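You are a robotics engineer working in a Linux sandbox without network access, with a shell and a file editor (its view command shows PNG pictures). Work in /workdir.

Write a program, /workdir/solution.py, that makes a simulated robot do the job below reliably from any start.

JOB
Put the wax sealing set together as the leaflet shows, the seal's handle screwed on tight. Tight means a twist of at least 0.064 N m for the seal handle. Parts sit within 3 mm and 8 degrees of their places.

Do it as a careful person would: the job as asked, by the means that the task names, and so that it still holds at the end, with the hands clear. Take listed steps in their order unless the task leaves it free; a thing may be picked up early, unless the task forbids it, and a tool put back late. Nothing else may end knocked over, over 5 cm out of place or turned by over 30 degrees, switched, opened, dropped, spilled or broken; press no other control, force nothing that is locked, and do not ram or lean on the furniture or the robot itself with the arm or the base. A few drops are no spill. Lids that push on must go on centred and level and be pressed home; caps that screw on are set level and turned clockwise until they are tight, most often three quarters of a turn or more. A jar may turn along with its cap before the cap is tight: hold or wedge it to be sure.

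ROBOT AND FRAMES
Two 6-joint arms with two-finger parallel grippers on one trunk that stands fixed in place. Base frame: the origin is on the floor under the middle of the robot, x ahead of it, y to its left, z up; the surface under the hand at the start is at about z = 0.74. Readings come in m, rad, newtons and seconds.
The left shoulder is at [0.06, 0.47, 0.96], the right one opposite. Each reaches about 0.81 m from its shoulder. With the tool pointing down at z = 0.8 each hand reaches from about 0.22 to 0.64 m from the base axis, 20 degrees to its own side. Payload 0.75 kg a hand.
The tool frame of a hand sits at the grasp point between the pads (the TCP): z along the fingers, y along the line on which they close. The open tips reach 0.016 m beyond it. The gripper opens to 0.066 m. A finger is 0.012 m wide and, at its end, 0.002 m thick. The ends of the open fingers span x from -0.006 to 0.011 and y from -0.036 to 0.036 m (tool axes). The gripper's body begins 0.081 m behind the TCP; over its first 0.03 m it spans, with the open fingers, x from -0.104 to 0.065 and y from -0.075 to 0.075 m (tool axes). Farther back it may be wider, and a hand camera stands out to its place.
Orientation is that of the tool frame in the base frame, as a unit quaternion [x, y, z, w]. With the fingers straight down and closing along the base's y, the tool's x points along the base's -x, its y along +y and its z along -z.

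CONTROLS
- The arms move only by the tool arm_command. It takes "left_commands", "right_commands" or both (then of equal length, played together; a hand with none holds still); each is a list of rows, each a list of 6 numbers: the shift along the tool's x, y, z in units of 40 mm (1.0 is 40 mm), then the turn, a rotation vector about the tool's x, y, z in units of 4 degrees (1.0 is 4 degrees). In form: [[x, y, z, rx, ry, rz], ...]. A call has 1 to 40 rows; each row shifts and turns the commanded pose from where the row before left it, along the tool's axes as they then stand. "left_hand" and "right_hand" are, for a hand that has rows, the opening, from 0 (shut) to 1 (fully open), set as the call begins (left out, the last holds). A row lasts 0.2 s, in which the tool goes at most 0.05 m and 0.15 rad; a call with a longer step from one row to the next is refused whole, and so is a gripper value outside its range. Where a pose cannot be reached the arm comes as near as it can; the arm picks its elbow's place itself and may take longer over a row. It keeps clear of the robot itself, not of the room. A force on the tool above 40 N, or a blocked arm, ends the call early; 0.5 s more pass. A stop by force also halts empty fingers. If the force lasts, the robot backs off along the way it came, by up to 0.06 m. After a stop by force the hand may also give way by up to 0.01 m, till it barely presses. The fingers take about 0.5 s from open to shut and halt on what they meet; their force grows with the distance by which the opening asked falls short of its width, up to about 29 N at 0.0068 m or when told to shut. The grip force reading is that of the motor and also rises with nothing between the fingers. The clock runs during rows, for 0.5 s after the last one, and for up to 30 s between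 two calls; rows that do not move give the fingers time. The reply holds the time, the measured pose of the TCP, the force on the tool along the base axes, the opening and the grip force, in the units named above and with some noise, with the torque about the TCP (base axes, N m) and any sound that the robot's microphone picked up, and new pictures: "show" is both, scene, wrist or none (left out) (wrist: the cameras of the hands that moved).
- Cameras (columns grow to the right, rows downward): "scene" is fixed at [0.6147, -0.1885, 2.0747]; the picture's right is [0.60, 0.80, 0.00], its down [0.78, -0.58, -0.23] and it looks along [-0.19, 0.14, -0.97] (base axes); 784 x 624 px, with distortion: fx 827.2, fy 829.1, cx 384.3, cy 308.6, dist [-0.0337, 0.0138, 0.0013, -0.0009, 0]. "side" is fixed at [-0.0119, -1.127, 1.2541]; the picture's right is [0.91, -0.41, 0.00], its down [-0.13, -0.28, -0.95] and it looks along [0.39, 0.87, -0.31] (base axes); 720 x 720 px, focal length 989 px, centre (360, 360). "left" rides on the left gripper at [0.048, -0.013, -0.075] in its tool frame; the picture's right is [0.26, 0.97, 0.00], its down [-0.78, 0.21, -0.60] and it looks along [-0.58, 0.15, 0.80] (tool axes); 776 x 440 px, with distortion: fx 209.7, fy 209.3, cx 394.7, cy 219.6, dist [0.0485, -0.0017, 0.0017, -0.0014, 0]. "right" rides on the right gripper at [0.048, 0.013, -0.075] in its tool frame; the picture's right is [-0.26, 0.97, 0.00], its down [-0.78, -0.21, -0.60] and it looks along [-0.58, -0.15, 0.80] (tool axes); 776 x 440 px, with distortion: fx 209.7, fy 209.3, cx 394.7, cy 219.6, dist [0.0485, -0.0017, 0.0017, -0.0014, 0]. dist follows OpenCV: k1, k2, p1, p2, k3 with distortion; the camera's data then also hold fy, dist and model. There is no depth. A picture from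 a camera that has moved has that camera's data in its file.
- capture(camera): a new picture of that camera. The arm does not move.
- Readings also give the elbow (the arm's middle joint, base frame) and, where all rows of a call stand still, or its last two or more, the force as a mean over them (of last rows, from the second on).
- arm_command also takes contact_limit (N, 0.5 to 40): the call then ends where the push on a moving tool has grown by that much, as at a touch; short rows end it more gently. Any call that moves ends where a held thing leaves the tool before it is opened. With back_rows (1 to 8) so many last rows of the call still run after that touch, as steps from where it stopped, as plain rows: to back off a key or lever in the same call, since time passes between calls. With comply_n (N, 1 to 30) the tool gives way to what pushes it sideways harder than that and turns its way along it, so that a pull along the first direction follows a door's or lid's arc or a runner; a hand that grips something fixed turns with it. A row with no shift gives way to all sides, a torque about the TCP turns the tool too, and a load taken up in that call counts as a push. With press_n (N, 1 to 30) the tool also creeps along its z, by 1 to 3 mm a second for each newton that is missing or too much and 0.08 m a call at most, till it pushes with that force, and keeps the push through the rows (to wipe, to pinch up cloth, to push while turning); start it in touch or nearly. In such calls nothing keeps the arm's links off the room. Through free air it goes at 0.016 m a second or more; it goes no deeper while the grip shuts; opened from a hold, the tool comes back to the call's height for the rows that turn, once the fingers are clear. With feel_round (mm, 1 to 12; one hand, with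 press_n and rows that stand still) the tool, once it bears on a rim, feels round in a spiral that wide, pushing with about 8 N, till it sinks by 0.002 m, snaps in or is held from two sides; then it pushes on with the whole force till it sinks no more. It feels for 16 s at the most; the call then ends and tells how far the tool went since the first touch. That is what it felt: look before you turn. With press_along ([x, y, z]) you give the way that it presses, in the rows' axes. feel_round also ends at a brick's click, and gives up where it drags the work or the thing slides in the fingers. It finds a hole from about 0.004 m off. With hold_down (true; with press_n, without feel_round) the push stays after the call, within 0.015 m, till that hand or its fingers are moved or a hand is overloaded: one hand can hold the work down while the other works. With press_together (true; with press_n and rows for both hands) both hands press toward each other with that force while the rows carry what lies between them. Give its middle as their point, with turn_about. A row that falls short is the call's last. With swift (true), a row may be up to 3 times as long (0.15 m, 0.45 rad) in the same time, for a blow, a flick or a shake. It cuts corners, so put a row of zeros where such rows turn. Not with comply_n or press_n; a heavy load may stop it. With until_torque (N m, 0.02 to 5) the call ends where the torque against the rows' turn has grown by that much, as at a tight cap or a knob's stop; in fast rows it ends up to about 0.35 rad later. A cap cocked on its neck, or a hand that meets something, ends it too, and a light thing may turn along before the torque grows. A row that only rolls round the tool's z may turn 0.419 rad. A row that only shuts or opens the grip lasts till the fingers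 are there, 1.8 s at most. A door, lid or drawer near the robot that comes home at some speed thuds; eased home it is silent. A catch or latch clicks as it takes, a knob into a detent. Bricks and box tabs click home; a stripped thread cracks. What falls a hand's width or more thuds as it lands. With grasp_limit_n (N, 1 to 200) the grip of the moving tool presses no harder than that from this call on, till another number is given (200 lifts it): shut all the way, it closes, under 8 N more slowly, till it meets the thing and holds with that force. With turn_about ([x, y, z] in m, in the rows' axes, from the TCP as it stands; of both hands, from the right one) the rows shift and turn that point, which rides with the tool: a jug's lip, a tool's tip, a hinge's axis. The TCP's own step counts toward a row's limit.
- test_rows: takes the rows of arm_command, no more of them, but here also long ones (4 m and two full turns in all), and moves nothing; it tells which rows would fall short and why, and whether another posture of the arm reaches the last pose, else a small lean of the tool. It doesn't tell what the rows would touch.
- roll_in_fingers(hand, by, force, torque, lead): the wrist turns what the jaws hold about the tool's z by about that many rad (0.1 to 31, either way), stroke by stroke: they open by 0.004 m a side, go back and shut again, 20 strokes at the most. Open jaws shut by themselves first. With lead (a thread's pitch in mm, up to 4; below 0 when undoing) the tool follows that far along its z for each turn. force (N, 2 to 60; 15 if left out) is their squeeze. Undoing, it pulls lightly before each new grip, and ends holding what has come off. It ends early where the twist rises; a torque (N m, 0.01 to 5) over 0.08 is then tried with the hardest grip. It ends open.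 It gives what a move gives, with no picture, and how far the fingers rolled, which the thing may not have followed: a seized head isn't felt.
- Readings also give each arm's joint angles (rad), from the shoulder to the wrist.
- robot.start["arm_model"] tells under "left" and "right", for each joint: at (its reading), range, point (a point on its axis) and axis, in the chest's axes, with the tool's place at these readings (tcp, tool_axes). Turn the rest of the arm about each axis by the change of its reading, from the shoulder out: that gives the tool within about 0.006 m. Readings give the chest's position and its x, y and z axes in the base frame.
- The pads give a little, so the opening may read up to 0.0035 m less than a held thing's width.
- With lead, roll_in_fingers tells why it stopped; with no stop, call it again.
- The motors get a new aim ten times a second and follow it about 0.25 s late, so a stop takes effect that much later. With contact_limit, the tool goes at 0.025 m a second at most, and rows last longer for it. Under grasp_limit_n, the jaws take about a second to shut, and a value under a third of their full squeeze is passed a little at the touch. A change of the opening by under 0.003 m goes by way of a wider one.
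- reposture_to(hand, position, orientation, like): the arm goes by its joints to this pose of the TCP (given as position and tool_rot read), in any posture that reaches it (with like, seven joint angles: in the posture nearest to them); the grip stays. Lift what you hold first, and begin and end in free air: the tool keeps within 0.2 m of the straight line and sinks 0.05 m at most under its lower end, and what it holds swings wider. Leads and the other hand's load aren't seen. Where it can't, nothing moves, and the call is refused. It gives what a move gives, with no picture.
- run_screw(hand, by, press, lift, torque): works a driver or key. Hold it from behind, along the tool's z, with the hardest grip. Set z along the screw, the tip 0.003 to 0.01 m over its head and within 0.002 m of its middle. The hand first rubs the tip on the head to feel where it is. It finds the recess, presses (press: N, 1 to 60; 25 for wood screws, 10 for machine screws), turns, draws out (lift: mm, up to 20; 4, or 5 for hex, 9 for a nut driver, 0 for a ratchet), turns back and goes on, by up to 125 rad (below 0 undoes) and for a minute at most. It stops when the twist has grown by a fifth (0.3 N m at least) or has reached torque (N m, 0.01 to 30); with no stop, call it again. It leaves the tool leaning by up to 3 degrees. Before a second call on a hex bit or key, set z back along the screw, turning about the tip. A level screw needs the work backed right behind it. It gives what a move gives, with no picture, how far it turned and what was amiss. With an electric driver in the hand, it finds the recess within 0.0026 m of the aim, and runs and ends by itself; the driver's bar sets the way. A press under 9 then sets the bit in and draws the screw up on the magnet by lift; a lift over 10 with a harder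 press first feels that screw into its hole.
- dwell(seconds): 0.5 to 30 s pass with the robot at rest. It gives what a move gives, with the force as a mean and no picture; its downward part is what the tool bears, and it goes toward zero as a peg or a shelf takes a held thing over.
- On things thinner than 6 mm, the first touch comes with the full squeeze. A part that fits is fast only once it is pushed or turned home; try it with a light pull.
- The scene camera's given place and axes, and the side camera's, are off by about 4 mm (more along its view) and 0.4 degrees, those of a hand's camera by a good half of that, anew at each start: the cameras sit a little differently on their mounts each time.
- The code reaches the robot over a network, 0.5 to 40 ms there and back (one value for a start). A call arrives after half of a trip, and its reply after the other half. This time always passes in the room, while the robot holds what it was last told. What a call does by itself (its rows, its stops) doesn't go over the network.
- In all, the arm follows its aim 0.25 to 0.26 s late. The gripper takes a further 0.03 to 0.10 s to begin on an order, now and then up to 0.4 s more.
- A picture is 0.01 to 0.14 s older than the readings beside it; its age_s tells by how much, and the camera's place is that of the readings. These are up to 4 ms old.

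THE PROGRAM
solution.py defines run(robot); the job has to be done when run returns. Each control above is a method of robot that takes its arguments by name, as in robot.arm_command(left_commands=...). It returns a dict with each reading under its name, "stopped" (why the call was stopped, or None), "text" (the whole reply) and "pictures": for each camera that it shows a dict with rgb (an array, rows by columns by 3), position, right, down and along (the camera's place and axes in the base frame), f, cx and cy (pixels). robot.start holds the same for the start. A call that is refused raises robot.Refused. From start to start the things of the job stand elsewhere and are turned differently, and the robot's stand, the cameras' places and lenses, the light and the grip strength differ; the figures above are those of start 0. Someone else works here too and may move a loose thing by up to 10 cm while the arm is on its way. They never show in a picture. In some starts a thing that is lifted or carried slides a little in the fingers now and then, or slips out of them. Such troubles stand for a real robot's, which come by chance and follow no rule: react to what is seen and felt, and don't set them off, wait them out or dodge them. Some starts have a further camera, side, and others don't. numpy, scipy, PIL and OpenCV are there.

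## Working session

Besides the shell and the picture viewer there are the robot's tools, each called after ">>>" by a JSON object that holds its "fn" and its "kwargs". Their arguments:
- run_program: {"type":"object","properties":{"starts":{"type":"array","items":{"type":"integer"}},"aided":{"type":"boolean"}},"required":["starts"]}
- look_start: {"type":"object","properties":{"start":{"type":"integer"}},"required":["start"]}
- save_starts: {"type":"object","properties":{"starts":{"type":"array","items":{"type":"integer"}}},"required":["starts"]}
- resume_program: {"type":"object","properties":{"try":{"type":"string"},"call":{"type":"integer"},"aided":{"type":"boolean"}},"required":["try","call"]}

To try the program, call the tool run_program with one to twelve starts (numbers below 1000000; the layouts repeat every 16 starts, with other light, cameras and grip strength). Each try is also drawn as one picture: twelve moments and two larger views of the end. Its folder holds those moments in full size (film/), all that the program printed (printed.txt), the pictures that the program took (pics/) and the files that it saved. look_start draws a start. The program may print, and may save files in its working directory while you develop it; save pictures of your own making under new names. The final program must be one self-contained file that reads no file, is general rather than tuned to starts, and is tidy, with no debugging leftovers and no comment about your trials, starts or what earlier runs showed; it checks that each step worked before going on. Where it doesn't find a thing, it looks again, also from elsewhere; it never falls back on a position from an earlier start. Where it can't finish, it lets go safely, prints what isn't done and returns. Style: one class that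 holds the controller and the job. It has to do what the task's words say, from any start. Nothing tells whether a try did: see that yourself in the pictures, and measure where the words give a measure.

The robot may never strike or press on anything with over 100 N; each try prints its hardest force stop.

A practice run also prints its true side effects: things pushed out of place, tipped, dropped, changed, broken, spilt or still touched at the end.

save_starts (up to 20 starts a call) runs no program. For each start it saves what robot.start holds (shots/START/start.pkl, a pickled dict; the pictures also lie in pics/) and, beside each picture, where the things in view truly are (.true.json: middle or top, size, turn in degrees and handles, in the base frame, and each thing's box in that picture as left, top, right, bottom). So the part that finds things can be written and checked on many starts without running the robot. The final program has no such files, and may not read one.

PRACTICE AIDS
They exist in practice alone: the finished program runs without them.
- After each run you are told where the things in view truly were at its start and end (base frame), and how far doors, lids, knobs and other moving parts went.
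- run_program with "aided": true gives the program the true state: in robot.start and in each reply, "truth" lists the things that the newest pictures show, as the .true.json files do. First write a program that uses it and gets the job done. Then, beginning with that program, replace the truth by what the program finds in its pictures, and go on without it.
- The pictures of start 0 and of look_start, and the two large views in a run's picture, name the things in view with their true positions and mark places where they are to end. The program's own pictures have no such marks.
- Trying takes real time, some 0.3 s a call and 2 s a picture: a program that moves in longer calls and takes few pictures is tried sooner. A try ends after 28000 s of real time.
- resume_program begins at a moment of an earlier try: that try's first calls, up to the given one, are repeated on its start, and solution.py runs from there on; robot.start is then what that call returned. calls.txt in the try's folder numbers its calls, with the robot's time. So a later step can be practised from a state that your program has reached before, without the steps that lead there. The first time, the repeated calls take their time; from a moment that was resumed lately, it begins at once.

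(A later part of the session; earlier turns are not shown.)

```bash
cd /workdir && cat src/c_move.py src/d_find.py
```

```text
    # -------------------------------------------------------------- moving

    def send(self, hand, aims, still=0, **options):
        """Plays joint aims as rows."""
        rows, T = [], forward(hand, self.aim[hand])[0]
        for q in aims:
            U = forward(hand, q)[0]
            step = gap(T, U)
            count = int(max(norm(step[:3]) / 0.045, norm(step[3:]) / 0.14)) + 1
            for _ in range(count):
                rows.append((np.r_[step[:3] @ T[:3, :3] / 0.04, step[3:] @ T[:3, :3] / (4 * DEG)] / count).tolist())
                T = nudge(T, step / count)
            self.aim[hand] = q
        rows += [[0.0] * 6] * still
        for start in range(0, len(rows), 40):
            self.take_reply(self.robot.arm_command(**{hand + "_commands": rows[start:start + 40]}, **options))
            if why := self.reply["stopped"]:
                self.anchor(hand)
                raise RuntimeError(why)

    def take_reply(self, reply):
        self.reply = reply
        for hand in SIDES:
            self.note_joints(hand, self.read_joints(hand))

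    def anchor(self, hand):
        """After a stop the commanded pose is unknown: commands the pose where the arm stands."""
        self.aim[hand] = self.joints[hand] + self.lag[hand]
        T = forward(hand, self.aim[hand])[0]
        self.take_reply(self.robot.reposture_to(hand=hand, position=T[:3, 3].tolist(),
                                                orientation=Rotation.from_matrix(T[:3, :3]).as_quat().tolist()))

    def follow(self, hand, path, still=0, push=0.0, since=None, **options):
        """Goes through these joint readings, leading each joint by its friction, and pushing down by so many newtons.

        A first row takes up the friction, where the arm stands or at the readings since. With a push the shoulder
        is led up only where it plainly has to rise. Without one, the lag and the shoulder's friction are learned
        from where the arm comes to rest.
        """
        aims, last = [], self.joints[hand] if since is None else since
        for q in path:
            change = q - last + np.array([0, 0.25e-3, 0, 0, 0, 0]) * push
            self.way[hand] = np.where(np.abs(change) > 2e-4, np.sign(change), self.way[hand])
            load = push * jacobian(hand, q, apply(forward(hand, q)[0], TIP))[2]
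            lead = self.lag[hand] + self.friction[hand] * self.way[hand] - load / STIFFNESS
            aims += [last + lead] * (len(path) > 1 and not aims) + [q + lead]
            last = q
        self.send(hand, aims, still, **options)
        if not push:
            short = 0.8 * (last - self.joints[hand])
            friction, way = self.friction[hand], self.way[hand]
            wider = np.clip(friction[1] + short[1] * way[1] / 2, 0.01, 0.028) - friction[1]
            friction[1] += wider
            short[1] -= wider * way[1]
            self.lag[hand] = np.clip(self.lag[hand] + short, SAG - MOST_LAG, SAG + MOST_LAG)

    def readings_for(self, hand, T):
        """What the joints read when the tool truly is at T."""
        return backward(hand, T @ inv(self.local[hand])) - self.offset[hand]

    def glide(self, hand, goal, pace=0.015, **options):
        """Takes the tool along a straight line, by pace a row."""
        T = self.where(hand)
        step = gap(T, goal)
        count = int(max(norm(step[:3]), 0.2 * norm(step[3:])) / pace) + 1
        shares = np.arange(1, count + 1) / count
        self.follow(hand, [self.within_reach(hand, nudge(T, step * share)) for share in shares], **options)

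    def miss(self, hand, goal, point):
        """The step that takes a point of the tool to where it is with the tool at goal."""
        return gap(self.where(hand) @ pose(point), goal @ pose(point))

    def creep(self, hand, miss, point):
        """One small step by miss at a point of the tool, sparing the shoulder a reversal where it can."""
        weights = 1 / np.array([0.3 * MM] * 2 + [1.5 * MM] + [0.5 * DEG] * 3)
        q = self.joints[hand]
        J = jacobian(hand, q + self.offset[hand], apply(self.where(hand), point)) * weights[:, None]
        for _ in range(2):
            step = np.linalg.solve(J.T @ J + np.eye(6) / 0.02 ** 2, J.T @ (miss * weights))
            J = J * ((step * self.way[hand] > 0) | (np.abs(step) > 0.3 * FRICTION))
        if step[2] < 0 and q[2] + step[2] < STRETCHED:
            raise RuntimeError(f"the {hand} arm is at the end of its reach")
        self.follow(hand, [q + step])

    def settle(self, hand, goal, point=TIP, across=0.6, height=2.0, turn=1.0):
        """Creeps until a point of the tool is within these bounds (mm, degrees) of its place at goal."""
        for _ in range(8):
            miss = self.miss(hand, goal, point)
            if norm(miss[:2]) < across * MM and abs(miss[2]) < height * MM and norm(miss[3:]) < turn * DEG:
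                break
            self.creep(hand, 0.7 * miss, point)

    def grip(self, hand, width):
        """Opens or shuts the fingers to a width."""
        self.send(hand, [], 4, **{hand + "_hand": float(np.clip(width / JAW, 0, 1))})

    # -------------------------------------------------------------- keeping clear

    def held(self, hand):
        return next((name for name in self.parts() if self.parent[name] == hand), None)

    def obstacles(self, *without):
        """Points on everything that stands on the table."""
        skins = [apply(self.where(name), SHAPES[name].skin) for name in self.parts()
                 if name not in without and self.parent[name] not in SIDES]
        return np.concatenate([self.clutter, *skins])

    def room(self, T, width, obstacles):
        """How far the hand at T keeps from the obstacles, the table and the leaflet, beyond a margin."""
        corners = np.concatenate([both_fingers(FINGER, width).reshape(-1, 3), HOUSING.reshape(-1, 3)])
        points = apply(T, corners)
        behind = (self.leaflet - points[:, 0]) * np.cos(LEAFLET_LEAN) + (points[:, 2] - TABLE) * np.sin(LEAFLET_LEAN)
        room = np.min(np.minimum(points[:, 2] - TABLE, behind - 4 * MM) - 0.06 * norm(corners - TIP))
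        near = apply(inv(T), obstacles[norm(obstacles - T[:3, 3]) < 0.2])
        return min(room, np.min(-depth_in_hand(near, width) - 0.06 * norm(near - TIP), initial=1.0))

    def travel(self, hand, goal, width=None):
        """Goes up, over and down to goal, as low as is safe for the hand and what it holds."""
        name, obstacles = self.held(hand), self.obstacles()
        start, wide = self.where(hand), max(self.width(hand), width or 0)

        def clear(q):
            T = forward(hand, q + self.offset[hand])[0]
            room = self.room(T, wide, obstacles)
            if name:
                U = T @ self.local[name]
                room = min(room, apply(U, SHAPES[name].skin)[:, 2].min() - TABLE - 0.01,
                           -depth_in(SHAPES[name], apply(inv(U), obstacles)).max())
            return room

        ways = []
        for level in min(start[2, 3], goal[2, 3]) + np.arange(0, 0.2, 0.012):
            ends = [self.within_reach(hand, raised(T, max(0, level - T[2, 3]))) for T in (start, goal)]
            count = int(np.max(np.abs(ends[1] - ends[0]) / [0.04, 0.04, 0.08, 0.1, 0.1, 0.13])) + 2
            ways.append((min(map(clear, np.linspace(*ends, 2 * count))), level, ends, count))
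            if ways[-1][0] > CLEARANCE:
                break
        _, level, path, count = max(ways, key=lambda way: way[0])
        if level > start[2, 3] + 0.003:
            self.glide(hand, raised(start, level - start[2, 3]))
        opening = {} if width is None else {hand + "_hand": min(width / JAW, 1.0)}
        ease = np.sin(np.linspace(0, np.pi / 2, int(1.3 * count) + 1)[1:]) ** 2
        self.follow(hand, path[0] + ease[:, None] * (path[-1] - path[0]), 1, **opening)
        if level > goal[2, 3] + 0.003:
            self.glide(hand, goal, still=1)

    def within_reach(self, hand, T):
        """The joint readings for T, drawn in toward the shoulder if the arm would be stretched."""
        out = (T[:3, 3] - HAND * T[:3, 2] - shoulder(hand)) * [1, 1, 0]
        for _ in range(30):
            q = self.readings_for(hand, T)
            if q[2] >= STRETCHED:
                break
            T = nudge(T, np.r_[-0.002 * unit(out), 0, 0, 0])
        return q

    def strain(self, hand, T, margin=0.0):
        """How awkward poses are for an arm: very much so within margin of a joint's end, and infinite out of reach."""
        q = self.readings_for(hand, T)
        strain = (np.maximum([0, 0, 1, 0, 0.6, 0] - q, 0) ** 2 @ [0, 0, 6, 0, 3, 0] + q ** 2 @ [0, 0, 0, 0.25, 0, 0.06]
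                  + 1.5 * (np.pi - tilt_of(T)) ** 2)
        slack = np.minimum((q - LOW) * [1, 1, 1, 1, 2, 1], 10 * (HIGH - q)).min(-1)
        return np.where(slack < 0, np.inf, strain + AWKWARD * (slack < margin))

    def park(self, hand, ahead=0.26):
        """Takes a hand out of the other's way and out of the scene camera's view of the work."""
        tip = (0.38, 0.3 * SIDES[hand], 0.87) if self.held(hand) else (ahead, (0.72 - ahead) * SIDES[hand], 0.97)
        goal = pointing(tip, (ahead - 0.22) * SIDES[hand], 0)
        if norm(self.where(hand)[:3, 3] - goal[:3, 3]) > 0.06:
            self.travel(hand, goal)

    def view_from(self, hand, point, distance):
        """Brings a hand's camera to bear on a point about that far beyond the fingertips; gives whether it could."""
        self.park(OTHER[hand])
        obstacles = self.obstacles()
        for away, lean in product(distance + np.array([0, 0.04, 0.08]), np.arange(5, 60, 5) * DEG):
            T = pointing(point, bearing(hand, point), lean) @ pose((-0.02, 0, -away))
            if self.strain(hand, T) < np.inf and self.room(T, JAW, obstacles) > 0.03:
                self.travel(hand, T, None if self.held(hand) else JAW)
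                return True
        return False

    # -------------------------------------------------------------- finding things

    def riders(self, name):
        return [other for other in self.parts() if self.parent[other] == name]

    def fit_at(self, view, name, T, doubt):
        """Fits a thing that rests near T to the picture; None if too little of it would show."""
        back = inv(self.where(view.camera))
        turn, rows = np.kron(np.eye(2), back[:3, :3]), self.edges_of(view, name, T)
        if len(rows) >= 12:
            return locate(view, back @ T, rows, turn @ doubt @ turn.T, self.rng)

    def rate(self, view, top, name, T, doubt=RESTING):
        """How well a thing at T fits the picture by its edges and its colour, from 0 to 1."""
        fit = self.fit_at(view, name, T, doubt)
        if fit is None or fit.share < (FOUND if view.camera == "scene" else PLAIN * FAINT.get(name, 1)):
            return 0.0
        T, look = self.where(view.camera) @ fit.pose, LOOKS[name]
        pixels = np.rint(project(top, apply(inv(top.given) @ T, look.patches))).astype(int)
        column, row = np.clip(pixels, 0, np.array(EXTENT) - 1).T
        patches = apply(T, look.patches)
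        if any(depth_in(SHAPES[other], apply(inv(self.where(other)), patches)).max() > -MM
               for other in set(self.parts()) - self.lost - {name}):
            return 0.0
        misses = sum(other == name and norm(at - patches.mean(0)[:2]) < 0.015 for other, at in self.missed)
        return fit.share ** 2 * np.sqrt(tinted(top.colours[row, column], look.tint).mean()) * 0.75 ** misses

    def come_to_rest(self, name, T, eye):
        """How a part that shows from eye as if it lay on the table at T lies on the things there, if any."""
        others = [(SHAPES[other], inv(self.where(other))) for other in set(self.parts()) - self.lost - {name}
                  if norm(self.where(other)[:3, 3] - T[:3, 3]) < 0.2]
        centre, heights = LOOKS[name].patches.mean(0), np.arange(0, 76, 2) * MM
        ray = eye - apply(T, centre)
        for step in range(4):
            skin, middle = apply(T, SHAPES[name].skin), apply(T, centre)
            columns = skin[:, None] * [1, 1, 0] + (TABLE + heights[:, None] + 2 * MM) * UP
            solid = np.zeros(columns.shape[:2], bool)
            for body, back in others:
                solid |= depth_in(body, apply(back, columns)) > MM
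            if not step and not solid.any():
                return None
            floor, arms = TABLE + (solid * (heights + 4 * MM)).max(1), (skin - middle)[:, [1, 0]] * [1, -1]
            lift, *tilts = linprog([1] + [MM] * 4, -np.c_[np.ones(len(skin)), arms, -arms], skin[:, 2] - floor,
                                   bounds=[(None, None)] + [(0, 0.25)] * 4).x
            turn = rot((tilts[0] - tilts[2], tilts[1] - tilts[3], 0))
            T = pose(middle + lift * ray / ray[2], turn) @ pose(-middle) @ T
        return T

    def odds(self, name, T):
        """How likely a thing is to be at T: near where it left the hand, or else not far from the board."""
        at = apply(T, LOOKS[name].patches.mean(0))[:2]
        if name in self.left_at:
            return 1.6 * (norm(at - self.left_at[name][:2]) < 0.15)
        away = 0 if name == "board" or "board" in self.lost else norm(at - self.where("board")[:2, 3])
        return np.interp(away, (0.3, 0.42), (1, 0.5))

    def resting_places(self, view, top, name):
        """Where a thing may lie, on the table or on other things, as odds, parent, pose and doubt."""
        for rest in LOOKS[name].rests:
            doubt = RESTING + (tilt_of(rest) > DEG) * spread(0.5, 1) + (tilt_of(rest) > 1) * spread((3, 3, 0), 0)
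            places = likely_places(top, name, rest, CORNER[0] if name == "board" else self.leaflet)
            if name in RODS and name in self.left_at and tilt_of(rest) < DEG:
                places = standing_places(view, inv(self.where(view.camera)), name, self.left_at[name], self.leaflet)
            for T in places:
                if name == "board" and self.riders(name) and T[:3, 0] @ self.where(name)[:3, 0] < 0:
                    T = T @ flat(0, 0, 0, np.pi)
                odds = self.odds(name, T)
                if odds and name in PARTS and (U := self.come_to_rest(name, T, top.given[:3, 3])) is not None:
                    yield 0.6 * odds, None, U, doubt + spread((1, 1, 3), 4)
                    odds *= 0.5
                if odds:
                    yield odds, None, T, doubt

    def own_places(self, name):
        """The places made for a part that it may be in, or have tipped from, given like resting places."""
        if name in PILLARS and "rack" not in self.lost:
            for hole in RACK_HOLES:
                yield 1.7, "rack", hole, spread(0.4, 0.7)
        if name in self.left_at and norm((self.where("board") @ PARTS[name].seats[0])[:3, 3] - self.left_at[name]) < 0.04:
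            seat, yaw = PARTS[name].seats[0], yaw_of(self.relative(name, "board")[0])
            for turn in range(0, 360, 4 if name == "spoon" else 360):
                yield 1.3, "board", flat(*seat[:3, 3], yaw + turn * DEG), spread(1, 2)
            for turn in range(-30, 31, 5) if name == "spoon" else ():
                yield 1.2, None, self.where("board") @ seat @ flat(0, 0, 0, turn * DEG) @ TIPPED_SPOON, spread(2, 4)

    def spot(self, view, top, name):
        """Seeks a thing anywhere on the table and takes it into the belief; gives whether it is found."""
        merit = 0.3 if name in self.lost else max(0.3, 1.3 * self.rate(view, top, name, self.where(name)))
        rated = [(odds * self.rate(view, top, name, self.where(parent) @ T, RESTING if parent else doubt),
                  parent, T, doubt)
                 for odds, parent, T, doubt in [*self.own_places(name), *self.resting_places(view, top, name)]]
        score, parent, T, doubt = max(rated, key=lambda place: place[0], default=[0] * 4)
        if score <= merit:
            return False
        self.suppose(name, parent, T, doubt + (parent is None) * spread((30, 30, 0), (0, 0, 20)))
        if parent == "board":
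            self.doubted.add(name)
        elif parent is None:
            fit = self.fit_at(view, name, T, doubt)
            self.correct(name, view.camera, fit.pose, fit.information)
            self.loosen(name, 0.3 * doubt)
        return True

    def map_table(self, top):
        """Notes the other things on the table, and the table's own extent."""
        points = on_table(*np.meshgrid(*map(np.arange, EXTENT)))
        bare = (tinted(cv2.blur(top.colours, (3, 3)), BARE) > 0.3) & (points[..., 0] < self.leaflet - 0.004)
        bare = cv2.morphologyEx(np.uint8(bare & (top.masked == 0)), cv2.MORPH_OPEN, np.ones((5, 5)))
        regions = cv2.findContours(bare, cv2.RETR_EXTERNAL, cv2.CHAIN_APPROX_SIMPLE)[0]
        table = cv2.fillConvexPoly(0 * bare, cv2.convexHull(max(regions, key=cv2.contourArea)), 1)
        inside = cv2.distanceTransform(table, cv2.DIST_L2, 3) * GRAIN
        for name in set(self.parts()) - self.lost:
            mask_hull(top, apply(inv(top.given) @ self.where(name), SHAPES[name].skin), 4)
        other = np.uint8((inside > 0.01) & (bare == 0) & (top.masked == 0))
        other = cv2.morphologyEx(other, cv2.MORPH_OPEN, np.ones((5, 5)))
        self.clutter = lifted(points[::3, ::3][other[::3, ::3] > 0], top.given[:3, 3], 0.024)
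        self.ground = points[::10, ::10][inside[::10, ::10] > 0.035]

    def review(self, camera):
        """Checks the loose things against a new picture and seeks those that are lost or have moved."""
        view = self.capture(camera)
        seen = self.take_in(view)
        top = overhead(view, self.where(view.camera))
        for name in LOOKS:
            moved = (camera == "scene" and name not in [*seen, *self.left_at] and self.parent.get(name, name) is None
                     and len(self.edges_of(view, name)) > 20)
            if (name in self.lost or moved) and self.spot(view, top, name):
                self.lost.discard(name)
                if name == "board" and camera == "scene" and not len(self.ground):
                    self.leaflet = leaflet_foot(top, self.where(name))
        if camera == "scene" and "board" not in self.lost and not any(map(self.held, SIDES)):
            self.map_table(top)

    def search_near(self, hand, x, y):
        """Seeks the lost things about a point on the table with a hand's camera."""
        point = np.array([x, y, TABLE])
        if self.lost and self.view_from(hand, point - 0.06 * heading(bearing(hand, point)), 0.16):
            self.review(hand)

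    def survey(self):
        """Finds what is lost: where a hand last had it, with the scene camera, with the arms elsewhere, and all over."""
        for x, y, _ in [self.left_at[name] for name in sorted(self.lost & set(self.left_at))]:
            for hand in sorted(SIDES, key=lambda hand: -SIDES[hand] * y):
                self.search_near(hand, x, y)
        for ahead in (0.26, 0.12):
            for hand in SIDES:
                self.park(hand, ahead)
            self.review("scene")
            if not self.lost:
                return
            self.left_at = {name: at for name, at in self.left_at.items() if name not in self.lost}
        for behind, y in product((0.08, 0.2), (0.24, 0.08, -0.08, -0.24)):
            self.search_near("left" if y > 0 else "right", self.leaflet - behind, y)
        if self.lost:
            raise RuntimeError("cannot find: " + ", ".join(sorted(self.lost)))

    def align(self, hand):
        """Learns an arm's errors from what its camera shows of the board and the rack."""
        seen = []
        for name, distance in [("board", 0.13), ("rack", 0.1), ("board", 0.18), ("rack", 0.16)]:
            if len(seen) < 2 and self.view_from(hand, self.where(name)[:3, 3], distance):
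                seen += {name} & set(self.look(hand))
        if not seen:
            raise RuntimeError(f"the {hand} hand's camera does not find the board")
        self.aligned.add(hand)
```

```bash
cd /workdir && cat src/e_hand.py; cat exp/log.py exp/truth.py; cat brief.py snap.py
```

```text
    # -------------------------------------------------------------- taking and putting

    def plan(self, name, start, ends):
        """The easiest hand, grasp and end for taking a part from start (None: as it is held) to one of the ends."""
        kind, obstacles, cramps = PARTS[name], self.obstacles(name), {}
        hands, grasps, widths, costs = SIDES, kind.grasps, kind.widths, kind.costs
        if start is None:
            hands, grasps = [self.parent[name]], inv(self.local[name])[None]
            widths, costs = [self.width(hands[0])], 0

        def cramp(T, width):
            key = (np.round(T, 3) + 0).tobytes(), width
            if key not in cramps:
                room = self.room(T, width, obstacles)
                cramps[key] = np.inf if room < -2.5 * MM else max(0, 1 - room / (2 * MM)) ** 2
            return cramps[key]

        best = SimpleNamespace(cost=np.inf)
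        for hand, turn in product(hands, [pose()] if start is None else labellings(name, start)):
            strains = costs + self.strain(hand, ends[:, None] @ grasps, 0.06 * (start is not None))
            if start is not None:
                strains = strains + self.strain(hand, start @ turn @ grasps, 0.06)
            for end, k in zip(*np.unravel_index(np.argsort(strains, None), strains.shape)):
                cost = strains[end, k]
                if cost >= best.cost:
                    break
                if start is not None:
                    cost += cramp(start @ turn @ grasps[k], widths[k] + PLAY)
                if cost < best.cost:
                    cost += cramp(ends[end] @ grasps[k], widths[k] + RELEASE)
                if cost < best.cost:
                    best = SimpleNamespace(cost=cost, hand=hand, grasp=grasps[k], width=widths[k], end=end, turn=turn)
        return best

    def plan_stopover(self, name, start, rests=None):
        """The easiest plan by way of a place on the bare table, where the part is set down and taken anew."""
        rests, turns = rests or LOOKS[name].rests, inv(PARTS[name].seats[0]) @ PARTS[name].seats
        others, ground = cKDTree(self.obstacles(name)[:, :2]), cKDTree(self.ground[:, :2])
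        middle = self.ground[np.abs(self.ground[:, 1]) < 0.25]
        best, tried = SimpleNamespace(cost=np.inf), 0
        for point in self.rng.permutation(np.repeat(middle, 4, 0)):
            place = flat(*point, self.rng.uniform(0, 2 * np.pi)) @ rests[tried % len(rests)]
            skin = apply(place, SHAPES[name].skin)[:, :2]
            if tried >= 30 + 150 / len(turns):
                break
            if others.query(skin)[0].min() > 0.012 and ground.query(skin)[0].max() < 0.025:
                tried += 1
                plan = self.plan(name, start, place @ turns)
                if plan.cost < best.cost:
                    plan.place = place @ turns[plan.end]
                    onward = self.plan(name, place, self.where("board") @ PARTS[name].seats).cost
                    plan.cost += min(onward, 50) if start is None or tilt_of(start) > 10 * DEG else onward
                    plan.cost += WOBBLY * (name in PILLARS and tilt_of(place) < DEG)
                    best = min(best, plan, key=lambda plan: plan.cost)
        return best

    def holds(self, hand, name):
        return self.width(hand) > 0.5 * MM and np.abs(self.width(hand) + MM - PARTS[name].widths).min() < 0.005

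    def take(self, name, plan):
        """Picks a part up, and checks by the fingers' width and a picture that the hand has it.

        Gives False, with the hand still clear, if a closer look shows that the plan does not fit.
        """
        self.relabel(name, plan.turn)
        hand, grasp, planned = plan.hand, plan.grasp, self.where(name) @ plan.grasp

        def goal(height=0.0):
            return raised(self.where(name) @ grasp, height)

        over = apply(self.where(name), SHAPES[name].skin)[:, 2].max() - apply(goal(), TIP)[2]
        self.park(OTHER[hand])
        self.travel(hand, goal(over + 0.03), JAW)
        self.loosen(name, spread((0.5, 0.5, 0), (0, 0, 1)))
        self.look(hand, name)
        if norm(gap(planned, goal()) * [1, 1, 1, 0.06, 0.06, 0.06]) > 0.012:
            return False
        self.glide(hand, goal(over + 0.008), still=1, **{hand + "_hand": min((plan.width + PLAY) / JAW, 1.0)})
        self.look(hand, name)
        self.glide(hand, goal(0.004), 0.006)
        self.look(hand)
        self.settle(hand, goal(), across=0.8, height=1.3)
        holder = self.parent[name]
        self.attach(name, hand)
        self.fumbles = 0
        if holder:
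            self.loosen(holder, spread((2, 2, 0), (0, 0, 1.5)))
        self.grip(hand, 0)
        self.local[name][1, 3] -= apply(self.local[name] @ grasp, TIP)[1]
        self.loosen(name, spread(1, 2.5))
        if not self.holds(hand, name):
            raise self.loss("missed by the fingers", name)
        self.glide(hand, raised(self.where(hand), 0.02), 0.006)
        self.look(hand, name)
        return True

    def offset_under(self, name):
        """Half of how far the tops of the parts that this one fits onto stand off their places on the board."""
        tops = [apply(self.local[other], SHAPES[other].high * UP) - PARTS[other].seats[0, :3, 3]
                for other in UNDER.get(name, ())]
        return np.mean(tops or [0 * UP], 0) * [0.5, 0.5, 0]

    def sink(self, hand, goal, point, entry, across):
        """Lowers a held part in small steps, only while it is in line, until it is down or something bears it."""
        owed, free = 0.0, (self.lag[hand].copy(), self.friction[hand].copy())
        for _ in range(26):
            miss = self.miss(hand, goal, point)
            height = -miss[2]
            if height < -0.7 * MM:
                break
            lined = norm(miss[:2]) < across * MM or height < entry - 1.5 * MM
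            miss = 0.7 * miss
            miss[2] = -2.2 * MM if lined else min(0, entry + 2 * MM - height)
            self.creep(hand, miss, point)
            went = height + self.miss(hand, goal, point)[2]
            owed = max(0, owed - miss[2] - went) * (1 if went < MM and height - went < entry + 2 * MM else 0.5)
            if owed < 2 * MM:
                free = self.lag[hand].copy(), self.friction[hand].copy()
            borne = height < 0.8 * MM or self.reply[hand + "_contact_force"][2] > 7
            if owed > 9 * MM or (went < 0.3 * MM and owed > 3 * MM and borne):
                break
        self.lag[hand], self.friction[hand] = free

    def put(self, name, parent, seat):
        """Sets the held part on a seat in the parent's frame, trying again where it catches, and lets go."""
        hand, needed = self.parent[name], [name, parent] if parent else []
        entry, across = (PARTS[name].entry, 0.6) if parent else (0.0, 3)
        aside, short = 0 * UP, PARTS[name].short

        def goal(height=0.0):
            shift = aside + self.offset_under(name) if parent else aside
            return raised(self.where(parent) @ pose(shift) @ seat, height) @ inv(self.local[name])

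        def mark():
            return apply(self.local[name], PARTS[name].mark)

        def check(doubt=NO_DOUBT):
            """Looks, and gives the part's height over its seat."""
            self.loosen(name, doubt)
            self.look(hand, *needed, wanted=[name])
            return -self.miss(hand, goal(), mark())[2]

        self.park(OTHER[hand])
        self.travel(hand, goal(entry + 0.018))
        height = check(spread(0.5, 1.5))
        for aside in np.r_[np.zeros((2, 3)), circle(0.8 * MM, 0, 4)]:
            if height < entry + 0.003:
                self.glide(hand, raised(self.where(hand), entry + 0.01 - height), 0.005)
                check(spread(0.3, 0.7))
            if self.strain(hand, goal(entry + 0.003)) == np.inf:
                raise RuntimeError(f"the {name} does not reach its place as it is held")
            self.glide(hand, goal(entry + 0.008), 0.005)
            check()
            self.settle(hand, goal(entry + 0.003), mark(), across)
            check()
            for _ in range(2):
                self.sink(hand, goal(short), mark(), entry, across)
                height = check(spread(0.5, 1))
                if not 2.1 * MM < height < entry - 1.5 * MM:
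                    break
            down = height < max(2.1 * MM, entry / 2.5)
            if down or not parent:
                break
        if height > entry + (-1.5 * MM if parent and name in RODS else 0.007):
            raise RuntimeError(f"the {name} does not come down to its place")
        self.follow(hand, [self.joints[hand]])
        self.release(name, parent)
        if down and parent:
            self.local[name] = flat(*seat[:3, 3], yaw_of(self.local[name]))
        self.grip(hand, self.width(hand) + RELEASE)
        self.lift_clear(hand, name)
        self.look(hand, name)

    def release(self, name, parent):
        """Takes a part to have left the hand."""
        self.attach(name, parent)
        self.loosen(name, spread(1, 2))
        self.left_at[name] = self.where(name)[:3, 3]

    def lift_clear(self, hand, name):
        top = apply(self.where(name), SHAPES[name].skin)[:, 2].max()
        height = max(0.02, top + 0.015 - apply(self.where(hand), TIP)[2])
        self.lag[hand] = SAG.copy()
        self.glide(hand, raised(self.where(hand), height), 0.008, still=1)

    def set_down(self, name):
        """Puts a held part on the bare table: the way it rests there, or else the way it hangs in the hand."""
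        hanging = pointing(0 * UP, 0, 0) @ self.local[name]
        lowest = min(0, apply(hanging, SHAPES[name].skin)[:, 2].min())
        for rests in (None, [raised(hanging, 0.004 - lowest)]):
            if (plan := self.plan_stopover(name, None, rests)).cost < np.inf:
                return self.put(name, None, plan.place)
        raise RuntimeError(f"there is no place to set the {name} down")


# ---- development logging
import pickle,functools,time,copy,traceback,builtins
np.set_printoptions(precision=1,suppress=True,linewidth=200)
LOG=open('log.txt','w'); DEPTH=[0]; NP=[0]; CALLS=[0]; REC=[]; NOTES=[]; T0=time.time(); SIM=[0]
def say(*a): builtins.print(' '*DEPTH[0]+' '.join(map(str,a)),file=LOG,flush=True)
def print(*a): builtins.print(*a,f'[P{NP[0]}]'); say('PRINT',*a)
def mmdeg(g): return np.array(g)*([1e3]*3+[57.3]*3)
def short(a):
    if isinstance(a,np.ndarray) and a.shape==(4,4): return str(a[:3,3]*1e3)+f'/{np.degrees(yaw_of(a)):.0f}/{np.degrees(tilt_of(a)):.0f}'
    if isinstance(a,np.ndarray): return str(a*1e3) if a.size<7 else f'..{len(a)}'
    if isinstance(a,float): return f'{a:.4g}'
    if isinstance(a,dict): return ' '.join(f'{k}={short(v)}' for k,v in a.items())
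    if isinstance(a,SimpleNamespace): return '..' if hasattr(a,'rgb') else short(vars(a))
    if isinstance(a,(list,tuple)): return '..' if len(a)>3 else ','.join(map(short,a))
    return str(a)
def traced(name):
    f=getattr(Assembler,name)
    def g(s,*a,**k):
        say(f'>{name}',*map(short,a),short(k),f'#{CALLS[0]} t{SIM[0]:.0f}/{time.time()-T0:.0f}'); DEPTH[0]+=1
        try: r=f(s,*a,**k)
        finally: DEPTH[0]-=1
        if r is not None: say(f'<{name}',short(r))
        return r
    setattr(Assembler,name,g)
def overlay(A,view,k=2):
    im=cv2.resize(view.rgb,None,fx=k,fy=k,interpolation=cv2.INTER_CUBIC); back=inv(A.where(view.camera))
    for n in A.parts():
        for p in project(view,apply(back@A.where(n),A.edges_of(view,n)[::2,0])): cv2.circle(im,tuple(np.int32(((p+.5)*k-.5)*16)),12,(0,255,255),-1,cv2.LINE_AA,4)
    return im if view.camera=='scene' else im[::-1,::-1]
class Spy:
    def __init__(s,r): s.r=r; s.start=r.start; s.truth=None; s.Refused=r.Refused
    def __getattr__(s,n):
        def f(**k):
            rep=getattr(s.r,n)(**k); CALLS[0]+=1; SIM[0]=rep.get('time',SIM[0])
            if rep.get('truth'): s.truth=rep['truth']
            if rep.get('stopped'): say('STOPPED',rep['stopped'])
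            for l in rep['text'].split('\n'):
                if l.strip() and not l.startswith(('time','left_','right_','chest','truth','left joints allow','right joints allow')) and n!='capture': say('TEXT',l[:300])
            return rep
        return f
_take_in=Assembler.take_in; _measure=Assembler.measure; _accept=Assembler.accept; _send=Assembler.send; _creep=Assembler.creep; _spot=Assembler.spot; _follow=Assembler.follow; _plan=Assembler.plan; _init=Assembler.__init__; _finish=Assembler.finish
def tag(name): return name[:3]+(name[-1] if name[-1].isdigit() else "")
def measure(s,view,name,rows,extra=NO_DOUBT):
    r=_measure(s,view,name,rows,extra); NOTES.append((f'{tag(name)}/{len(rows)}:' if extra is NO_DOUBT else '+')+f'{r.share*100:.0f}'); return r
def accept(s,view,name,fit):
    d=gap(s.relative(name,view.camera)[0],fit.pose); _accept(s,view,name,fit)
    if norm(d[:3])>2.5*MM or fit.extra.any(): NOTES.append(f'({norm(d[:3])*1e3:.0f}mm{"W" if fit.extra.any() else ""})')
def state_of(s):
    state={k:copy.deepcopy(v) for k,v in vars(s).items() if k not in('robot','view','reply')}; state['reply']={k:v for k,v in s.reply.items() if k!='pictures'}; return state
def brief(T): return f'{T[:3,3]*1e3} ax{np.degrees(T[:2,2])} yaw{np.degrees(yaw_of(T)):.1f}'
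def take_in(s,view,needed=()):
    NP[0]+=1
    pickle.dump((state_of(s),{**{k:(cv2.imencode('.png',v)[1] if k in('rgb','masked') else v) for k,v in vars(view).items() if k not in('tones','maps')},'needed':needed,'truth':s.robot.truth}),open(f'p{NP[0]:03d}.pkl','wb'))
    r=_take_in(s,view,needed)
    say(f'P{NP[0]} #{CALLS[0]}',' '.join(NOTES).replace(' +','+').replace(' (','(')); NOTES.clear()
    h=view.camera.split()[0]; n=s.held(h) if h in SIDES else None
    if n: say('  held',n,brief(s.local[n]),'on board',brief(inv(s.where('board'))@s.where(n)),'w',s.width(h))
    for n in needed:
        if s.parent[n]=='board': say('  ',n,'on board',brief(s.local[n]),f'board {brief(s.where("board"))}' if n=='handle' else '')
    return r
def send(s,hand,aims,*a,**k):
    try: return _send(s,hand,aims,*a,**k)
    finally: REC.append((CALLS[0],hand,s.aim[hand].copy(),s.joints[hand].copy(),{k:v for k,v in s.reply.items() if k.startswith(hand)}))
def creep(s,hand,miss,point,*a,**k):
    p=apply(s.where(hand),point); r=_creep(s,hand,miss,point,*a,**k); R=s.reply
    say('c',miss[:3]*1e3,'went',(apply(s.where(hand),point)-p)*1e3,'F',np.array(R[hand+'_contact_force'])); return r
def follow(s,hand,path,still=0,push=0.,**k):
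    _follow(s,hand,path,still,push,**k)
    if push:
        R=s.reply; T=forward(hand,s.joints[hand])[0]
        say('s',mmdeg(gap(T@pose(PAD),forward(hand,path[-1])[0]@pose(PAD))),'Fz',R[hand+'_contact_force'][2],'Tz %.0f'%(np.array(R[hand+'_ft_torque'])@T[:3,2]*1e3),'w',R[hand+'_grip_width'])
def spot(s,view,top,name):
    r=_spot(s,view,top,name); say('spot',name,r and (s.parent[name],brief(s.where(name)))); return r
def plan(s,name,start,ends):
    r=_plan(s,name,start,ends)
    if DEPTH[0]<2: say('plan',name,short(r))
    return r
def init(s,robot): _init(s,Spy(robot))
def finish(s):
    _finish(s); pickle.dump(REC,open('log.pkl','wb')); pickle.dump(state_of(s),open('end.pkl','wb')); say('END',SIM[0],time.time()-T0)
Assembler.measure=measure; Assembler.accept=accept; Assembler.take_in=take_in; Assembler.send=send; Assembler.creep=creep; Assembler.spot=spot; Assembler.follow=follow; Assembler.plan=plan; Assembler.__init__=init; Assembler.finish=finish
for n in 'take put sink settle screw plan_stopover plan_strokes survey fit stroke anchor recover align inspect set_down travel'.split(): traced(n)
_advance=Assembler.advance
def advance(s):
    if SIM[0]>CAP: s.finish(); raise SystemExit('time cap')
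    if s.doubted: say('doubted',sorted(s.doubted))
    _advance(s)
Assembler.advance=advance
_run=run; CAP=1700
def run(robot):
    try: _run(robot)
    except SystemExit: print('CAP')

NAMES={'sealing set board':'board','tealight':'tealight','stove pillar':'pillar','stove ring':'ring','melting spoon':'spoon','square seal head':'head','seal handle':'handle','pillar rack':'rack'}
def world(truth,raw=False):
    W={}; k=0
    for t in truth:
        n=NAMES.get(t['name'])
        if not n: continue
        T=flat(*t['centre'][:2],t['foot_top_z'][0],np.radians(t['yaw']))
        if n=='spoon': T[2,3]=0.755; T=T@pose((-0.0395,0,0))@pose(axes=rot((0,6.5*DEG,0)))
        if n=='pillar': k+=1; n=f'pillar {k}'; T[2,3]=.7447
        W[n]=(flat(*t['centre'],np.radians(t['yaw'])),t['tilt']) if raw else T
    return W
def seed(A,truth,noise=0,rng=None):
    for n,T in world(truth).items():
        if noise: T=nudge(T,rng.normal(size=6)*[noise*MM,noise*MM,0,0,0,noise*DEG])
        A.suppose(n,None,T,spread((2.5,2.5,.4 if n=='spoon' or n in PILLARS else .05),(1,1,3) if n=='spoon' else (.5,.5,1) if n in PILLARS else (.02,.02,3)))
import sys,re,glob
for d in sys.argv[1:]:
  for f in sorted(glob.glob(f'runs/{d}*/log.txt')):
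    out=[]
    for l in open(f):
        s=l.strip(); t=re.search(r' t(\d+)/',s)
        if s.startswith('>fit'): w=s.split(); out.append(f' {w[1][:3]}{w[2] if w[2].isdigit() else ""}@{t[1]}')
        elif s.startswith('>take'): out.append(re.search(r'hand=(.)',s)[1]+str(180-int(re.search(r'grasp=\[[^\]]*\]/-?\d+/(\d+)',s)[1])))
        elif s.startswith('<take False'): out.append('*')
        elif s.startswith('>put') and 'None' in s: out.append('_T')
        elif s.startswith('>sink'): out.append('.')
        elif s.startswith('<settle False'): out.append('~')
        elif s.startswith('>screw'): out.append(f' screw@{t[1]}')
        elif s.startswith('<plan_strokes'): out.append(s[14]+str(180-int(s.split('/')[-1].split(',')[0]))+'x'+s.split('..')[-1]+':')
        elif s.startswith('<stroke'): out.append('F' if 'True' in s else '-')
        elif s.startswith('>inspect'): out.append(' I')
        elif s.startswith('doubted'): out.append(' ?'+','.join(x[:3] for x in eval(s[8:])) if len(s)<60 else '')
        elif s.startswith('>survey'): out.append(' S')
        elif s.startswith('PRINT Step'): out.append(' !'+s[19:][-24:]+'!')
        elif s.startswith('END'): out.append(' END '+s.split()[1].split('.')[0])
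    print(f.split('/')[1].replace('start',''),''.join(out))
from dev import *
def snap(run,n):
    st,v=pickle.load(open(glob.glob(f'/workdir/runs/{run}*')[0]+f'/p{n:03d}.pkl','rb'))
    A=Assembler.__new__(Assembler); vars(A).update({'left_at':{},'fumbles':0,**st})
    v=dict(v); v['rgb']=cv2.imdecode(v['rgb'],1); v['masked']=cv2.imdecode(v['masked'],0)
    view=SimpleNamespace(**v,tones=cv2.GaussianBlur(v['rgb'].astype(np.float32),(0,0),.6),maps={})
    return A,view
def truth_line(view,names):
    return '; '.join(f"{NAMES[t['name']]} {np.array(t['centre'])*1e3} y{t['yaw']:.0f} t{t['tilt']}" for t in view.truth or [] if NAMES.get(t['name']) in names)
if __name__=='__main__':
    run=sys.argv[1]; ims=[]; ns=[int(a) for a in sys.argv[2:] if a.isdigit()]; names=[a for a in sys.argv[2:] if not a.isdigit()]
    for n in ns:
        A,view=snap(run,n); A.take_in(view,view.needed); print(n,truth_line(view,names))
        im=draw(A,view,2,None,False); 
        im=im[100:800,300:1250] if view.camera!='scene' else cv2.resize(im,(950,700),interpolation=cv2.INTER_AREA)
        ims.append(cv2.resize(im,None,fx=.66,fy=.66,interpolation=cv2.INTER_AREA) if len(ns)>2 else im)
    sheet(ims,2,labels=ns)
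```

```bash
cd /workdir && export OMP_NUM_THREADS=1 OPENBLAS_NUM_THREADS=1; n=$(grep -n ">screw" runs/031_start111/log.txt | head -1 | cut -d: -f1); tail -n +$n runs/031_start111/log.txt | grep -v "^ *c \[" | cut -c1-210 | head -110
```

```text
>screw  #486 t687/1141
 >plan_strokes  #486 t687/1141
 <plan_strokes right,[-0.  0. 60.]/180/180,..37
 >travel right [ 513.8 -113.7  867.2]/-52/180 0.04  #486 t687/1143
 P87 #490 spo/151:89 boa/138:86+86 rin/121:98 rac/113:100 han/79:76+75 hea/43:72 pil3/41:93
    handle on board [54.2  0.6 26.8] ax[-0.1  0.2] yaw101.3 board [507.6 -59.7 740.2] ax[-0.1 -0.1] yaw-84.0
 P88 #493 han/224:82+82 boa/199:90 rac/158:99 spo/140:81 rin/112:96 hea/45:67 pil3/39:87
    handle on board [54.3  0.6 27. ] ax[-0.1  0.2] yaw100.3 board [507.6 -59.7 740.2] ax[-0.1 -0.1] yaw-84.0
 >settle right [ 513.9 -113.7  827.2]/-52/180 [0. 0. 8.] across=1 height=3 turn=2 #493 t700/1158
 >stroke right 36 3  #496 t703/1161
  s [-0.5  0.6  0.9 -0.1  0.3 -0.3] Fz 6.6 Tz 6 w 0.0225
  s [-0.1  0.7  1.  -0.  -0.1 -0.1] Fz 5.3 Tz -19 w 0.0225
  s [ 0.   0.6  1.1  0.1 -0.1  0.2] Fz 9.8 Tz -53 w 0.0225
  s [ 0.   0.5  1.1  0.2 -0.3 -0.1] Fz 8.2 Tz 1 w 0.0225
  s [ 0.2  0.3  1.2 -0.2  0.   0.2] Fz 10.0 Tz 3 w 0.0225
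  s [ 0.2  0.2  1.2 -0.1 -0.1 -0.2] Fz 9.3 Tz -19 w 0.0225
  s [ 0.1  0.1  1.2 -0.1 -0.1  0. ] Fz 7.1 Tz -26 w 0.0225
  s [ 0.  -0.3  1.2  0.1  0.1 -0.2] Fz 6.1 Tz -74 w 0.0225
  s [-0.1 -0.4  1.4 -0.1  0.2 -0.1] Fz 10.6 Tz -3 w 0.0225
  s [-0.2 -0.3  1.3 -0.1  0.1 -0.1] Fz 7.0 Tz -63 w 0.0225
  s [-0.1 -0.2  1.3 -0.2  0.1 -0. ] Fz 6.3 Tz -62 w 0.0225
  s [ 0.1 -0.1  1.3  0.1 -0.1 -0. ] Fz 6.2 Tz -61 w 0.0225
 <stroke False
 P89 #514 han/227:79+81 boa/196:99 rac/154:97 spo/142:80 rin/113:96 hea/47:83 pil3/29:90
    handle on board [54.8 -0.  27. ] ax[-0.3  0.1] yaw99.1 board [507.8 -59.7 740.2] ax[-0.1 -0.1] yaw-83.9
 >settle right [ 513.5 -114.3  827.2]/-52/180 [0. 0. 8.] across=1 height=3 turn=2 #514 t732/1211
 >stroke right 36 3  #517 t735/1213
  s [-0.4 -0.9  0.4 -0.1  0.  -0.3] Fz 4.3 Tz -0 w 0.0224
  s [-0.4 -0.7  0.5 -0.1  0.  -0.2] Fz 9.4 Tz -7 w 0.0224
  s [-0.2 -0.4  0.5 -0.   0.1  0.1] Fz 8.4 Tz 14 w 0.0224
  s [-0.1 -0.2  0.5  0.1  0.1 -0.1] Fz 7.5 Tz -33 w 0.0224
  s [ 0.1  0.1  0.6 -0.   0.1  0.2] Fz 4.4 Tz -33 w 0.0224
  s [ 0.5  0.4  0.9  0.  -0.1 -0. ] Fz 7.3 Tz -36 w 0.0224
  s [ 0.8  0.4  0.9  0.  -0.1  0. ] Fz 2.7 Tz -36 w 0.0224
  s [ 0.8  0.1  1.   0.3 -0.4 -0.1] Fz 4.0 Tz -16 w 0.0223
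  s [ 0.1 -0.1  1.3  0.1 -0.1  0.1] Fz 11.5 Tz -14 w 0.0223
  s [ 0.2 -0.2  1.3  0.   0.1 -0.2] Fz 7.5 Tz 14 w 0.0223
  s [ 0.5 -0.3  1.2  0.   0.  -0.2] Fz 3.8 Tz -37 w 0.0223
  s [ 0.7 -0.3  1.3  0.2 -0.1 -0. ] Fz 2.2 Tz -14 w 0.0223
 <stroke False
 P90 #535 han/230:90+90 boa/203:98 rac/156:97 spo/137:80 rin/109:97 hea/47:72 pil3/25:92
    handle on board [54.2  0.2 26.6] ax[-0.2  0.1] yaw99.3 board [507.6 -59.5 740.2] ax[-0.1 -0.1] yaw-83.9
 >settle right [ 513.6 -113.4  826.8]/-52/180 [0. 0. 8.] across=1 height=3 turn=2 #535 t764/1260
 >stroke right 36 3  #537 t767/1262
  s [-0.2  0.  -0.3  0.1 -0.1 -0.3] Fz 5.5 Tz -45 w 0.0226
  s [-0.3 -0.  -0.2  0.  -0.1 -0.2] Fz 3.9 Tz -70 w 0.0226
  s [-0.1 -0.1 -0.2 -0.  -0.1 -0.1] Fz 4.2 Tz -54 w 0.0226
  s [ 0.4 -0.1 -0.1 -0.   0.   0.1] Fz 4.1 Tz -30 w 0.0226
  s [ 0.5 -0.1 -0.1  0.   0.  -0.2] Fz 5.1 Tz -23 w 0.0226
  s [ 0.4 -0.1 -0.  -0.1 -0.2  0.3] Fz 2.0 Tz -6 w 0.0226
  s [ 0.  -0.2 -0.1  0.2 -0.1  0. ] Fz 1.3 Tz -40 w 0.0226
  s [-0.2 -0.3  0.3 -0.   0.   0. ] Fz 7.3 Tz -55 w 0.0226
  s [ 0.  -0.2  0.1 -0.1 -0.1  0.2] Fz 0.6 Tz -38 w 0.0226
  s [ 0.1 -0.2  0.2 -0.   0.   0.1] Fz 1.5 Tz -36 w 0.0226
  s [ 0.2 -0.4  0.5  0.1 -0.1 -0. ] Fz 9.6 Tz -11 w 0.0226
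  s [ 0.4 -0.3  0.4  0.  -0.   0.1] Fz 3.4 Tz -19 w 0.0226
 <stroke False
 P91 #555 han/233:61 han/233:58+58+59+58(9mm) boa/198:51 boa/198:51+97(8mmW) rac/152:98 spo/141:77 rin/113:95 hea/45:53 pil3/35:80
    handle on board [54.6  0.1 24.4] ax[ 0.3 -0.1] yaw99.7 board [507.5 -58.  740.5] ax[-0.3  0.1] yaw-83.7
 >settle right [ 513.5 -112.2  825. ]/-52/180 [0. 0. 8.] across=1 height=3 turn=2 #555 t796/1306
 >stroke right 36 2  #557 t799/1308
  s [ 0.1 -0.2  0.5 -0.1  0.1 -0.5] Fz 7.0 Tz -43 w 0.0222
  s [ 0.3 -0.2  0.9 -0.2 -0.2 -0.2] Fz 6.1 Tz -32 w 0.0222
  s [-0.4  0.3  1.2 -0.1 -0.1  0.1] Fz 7.2 Tz -54 w 0.0218
  s [-0.7  0.7  1.2  0.1 -0.  -0.1] Fz 7.6 Tz -28 w 0.0217
  s [-0.7  1.   1.1  0.2  0.2 -0. ] Fz 10.4 Tz -52 w 0.0217
  s [-0.5  1.3  0.9  0.1  0.  -0. ] Fz 9.7 Tz -72 w 0.0217
  s [-0.1  1.4  0.5  0.2 -0.1  0.2] Fz 4.3 Tz -55 w 0.0217
  s [-0.1  1.3  0.4  0.1  0.1 -0.1] Fz 10.0 Tz -46 w 0.0218
  s [ 0.3  1.  -0.2  0.  -0.1  0.1] Fz 11.4 Tz -77 w 0.0218
  s [ 0.4  0.3 -0.8  0.   0.1  0.1] Fz 9.1 Tz -77 w 0.0218
  s [-0.1 -0.6 -1.2  0.  -0.1 -0.2] Fz 7.8 Tz -81 w 0.0218
  s [-1.1 -1.6 -1.5 -0.3  0.2 -0. ] Fz 8.8 Tz 5 w 0.0218
  s [-0.7 -1.7 -1.7 -0.2  0.1 -0.1] Fz 9.3 Tz -56 w 0.0218
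  s [-0.2 -1.6 -1.8 -0.2  0.1  0.2] Fz 9.7 Tz -7 w 0.0219
  s [ 0.1 -1.8 -2.1 -0.2  0.1 -0. ] Fz 11.2 Tz -49 w 0.0219
  s [ 0.6 -1.6 -2.1 -0.3  0.2 -0.2] Fz 11.6 Tz -29 w 0.0219
  s [ 1.5 -0.9 -2.2 -0.1 -0.2 -0.3] Fz 6.4 Tz -25 w 0.0219
  s [ 2.1 -0.4 -2.4  0.1 -0.4 -0.2] Fz 3.7 Tz -62 w 0.0219
 <stroke False
 P92 #581 han/230:80+74(3mm) boa/186:98(3mm) rac/152:98 spo/141:82 rin/112:96 hea/47:68 pil3/27:89
    handle on board [52.7 -1.5 27.2] ax[0.8 2.2] yaw99.0 board [507.6 -58.8 740.5] ax[-0.2  0.2] yaw-83.9
 >settle right [ 511.7 -111.2  827.9]/-52/180 [0. 0. 8.] across=1 height=3 turn=2 #581 t833/1356
 >stroke right 36 3  #586 t838/1360
  s [-1.2 -0.9  0.7 -0.4  0.5 -0.4] Fz 10.8 Tz -36 w 0.022
  s [ 1.6  0.2  0.4  0.3 -0.6 -0.1] Fz 3.0 Tz -11 w 0.022
  s [ 0.6 -1.   0.9  0.  -0.1  0. ] Fz 9.7 Tz 1 w 0.022
  s [ 0.4 -0.5  0.8  0.   0.  -0.1] Fz 7.2 Tz -47 w 0.022
  s [ 0.3 -0.3  1.1  0.  -0.1 -0. ] Fz 7.8 Tz -35 w 0.022
  s [-0.3 -0.2  1.4  0.1  0.  -0.2] Fz 7.7 Tz -47 w 0.022
  s [-0.8  0.2  1.4 -0.2  0.2  0.4] Fz 5.8 Tz -67 w 0.022
  s [-0.3  0.9  1.4 -0.   0.1  0.1] Fz 4.4 Tz -20 w 0.022
  s [ 0.3  1.2  1.3  0.3 -0.1 -0.2] Fz 4.5 Tz -53 w 0.022
  s [ 0.5  0.9  1.3  0.2 -0.2  0.1] Fz 3.6 Tz -53 w 0.022
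  s [-0.4 -0.4  1.6  0.1 -0.1 -0.2] Fz 8.1 Tz -85 w 0.022
  s [-0.1 -0.4  1.7 -0.  -0.2  0.3] Fz 8.0 Tz -16 w 0.022
 <stroke False
 P93 #604 han/227:74 han/227:74+79(4mm) boa/184:97(3mm) rac/151:99 spo/140:81 rin/112:99 hea/54:57 pil3/20:95
    handle on board [50.2 -2.4 29.5] ax[0.6 1. ] yaw98.2 board [507.7 -59.1 740.5] ax[-0.3  0.1] yaw-84.0
PRINT Step failed: the seal has left its place
>recover  #604 t866/1397
 >survey  #607 t872/1401
  >travel right [ 262.8 -460.1  986.5]/178/180  #607 t872/1401
  P94 #612 boa/150:98 spo/125:88 rac/122:92 rin/86:81 han/59:73 hea/24:62
>fit handle  #612 t886/1412
 plan handle cost=0.09243 hand=right grasp=[-0.1 -0.  60.4]/-165/170 width=0.0235 end=7 turn=[0. 0. 0.]/0/0
 >take handle cost=0.09243 hand=right grasp=[-0.1 -0.  60.4]/-165/170 width=0.0235 end=7 turn=[0. 0. 0.]/0/0  #612 t886/1412
  >travel right [ 511.5 -110.1  880.8]/-151/170 0.066  #612 t886/1412
  P95 #616 spo/175:88 rin/153:95 boa/144:93 han/115:79+80 hea/61:59 pil3/21:86
     handle on board [49.5 -3.  29.4] ax[0.8 0.9] yaw98.1 board [508.1 -59.4 740.5] ax[-0.2  0.1] yaw-83.9
```

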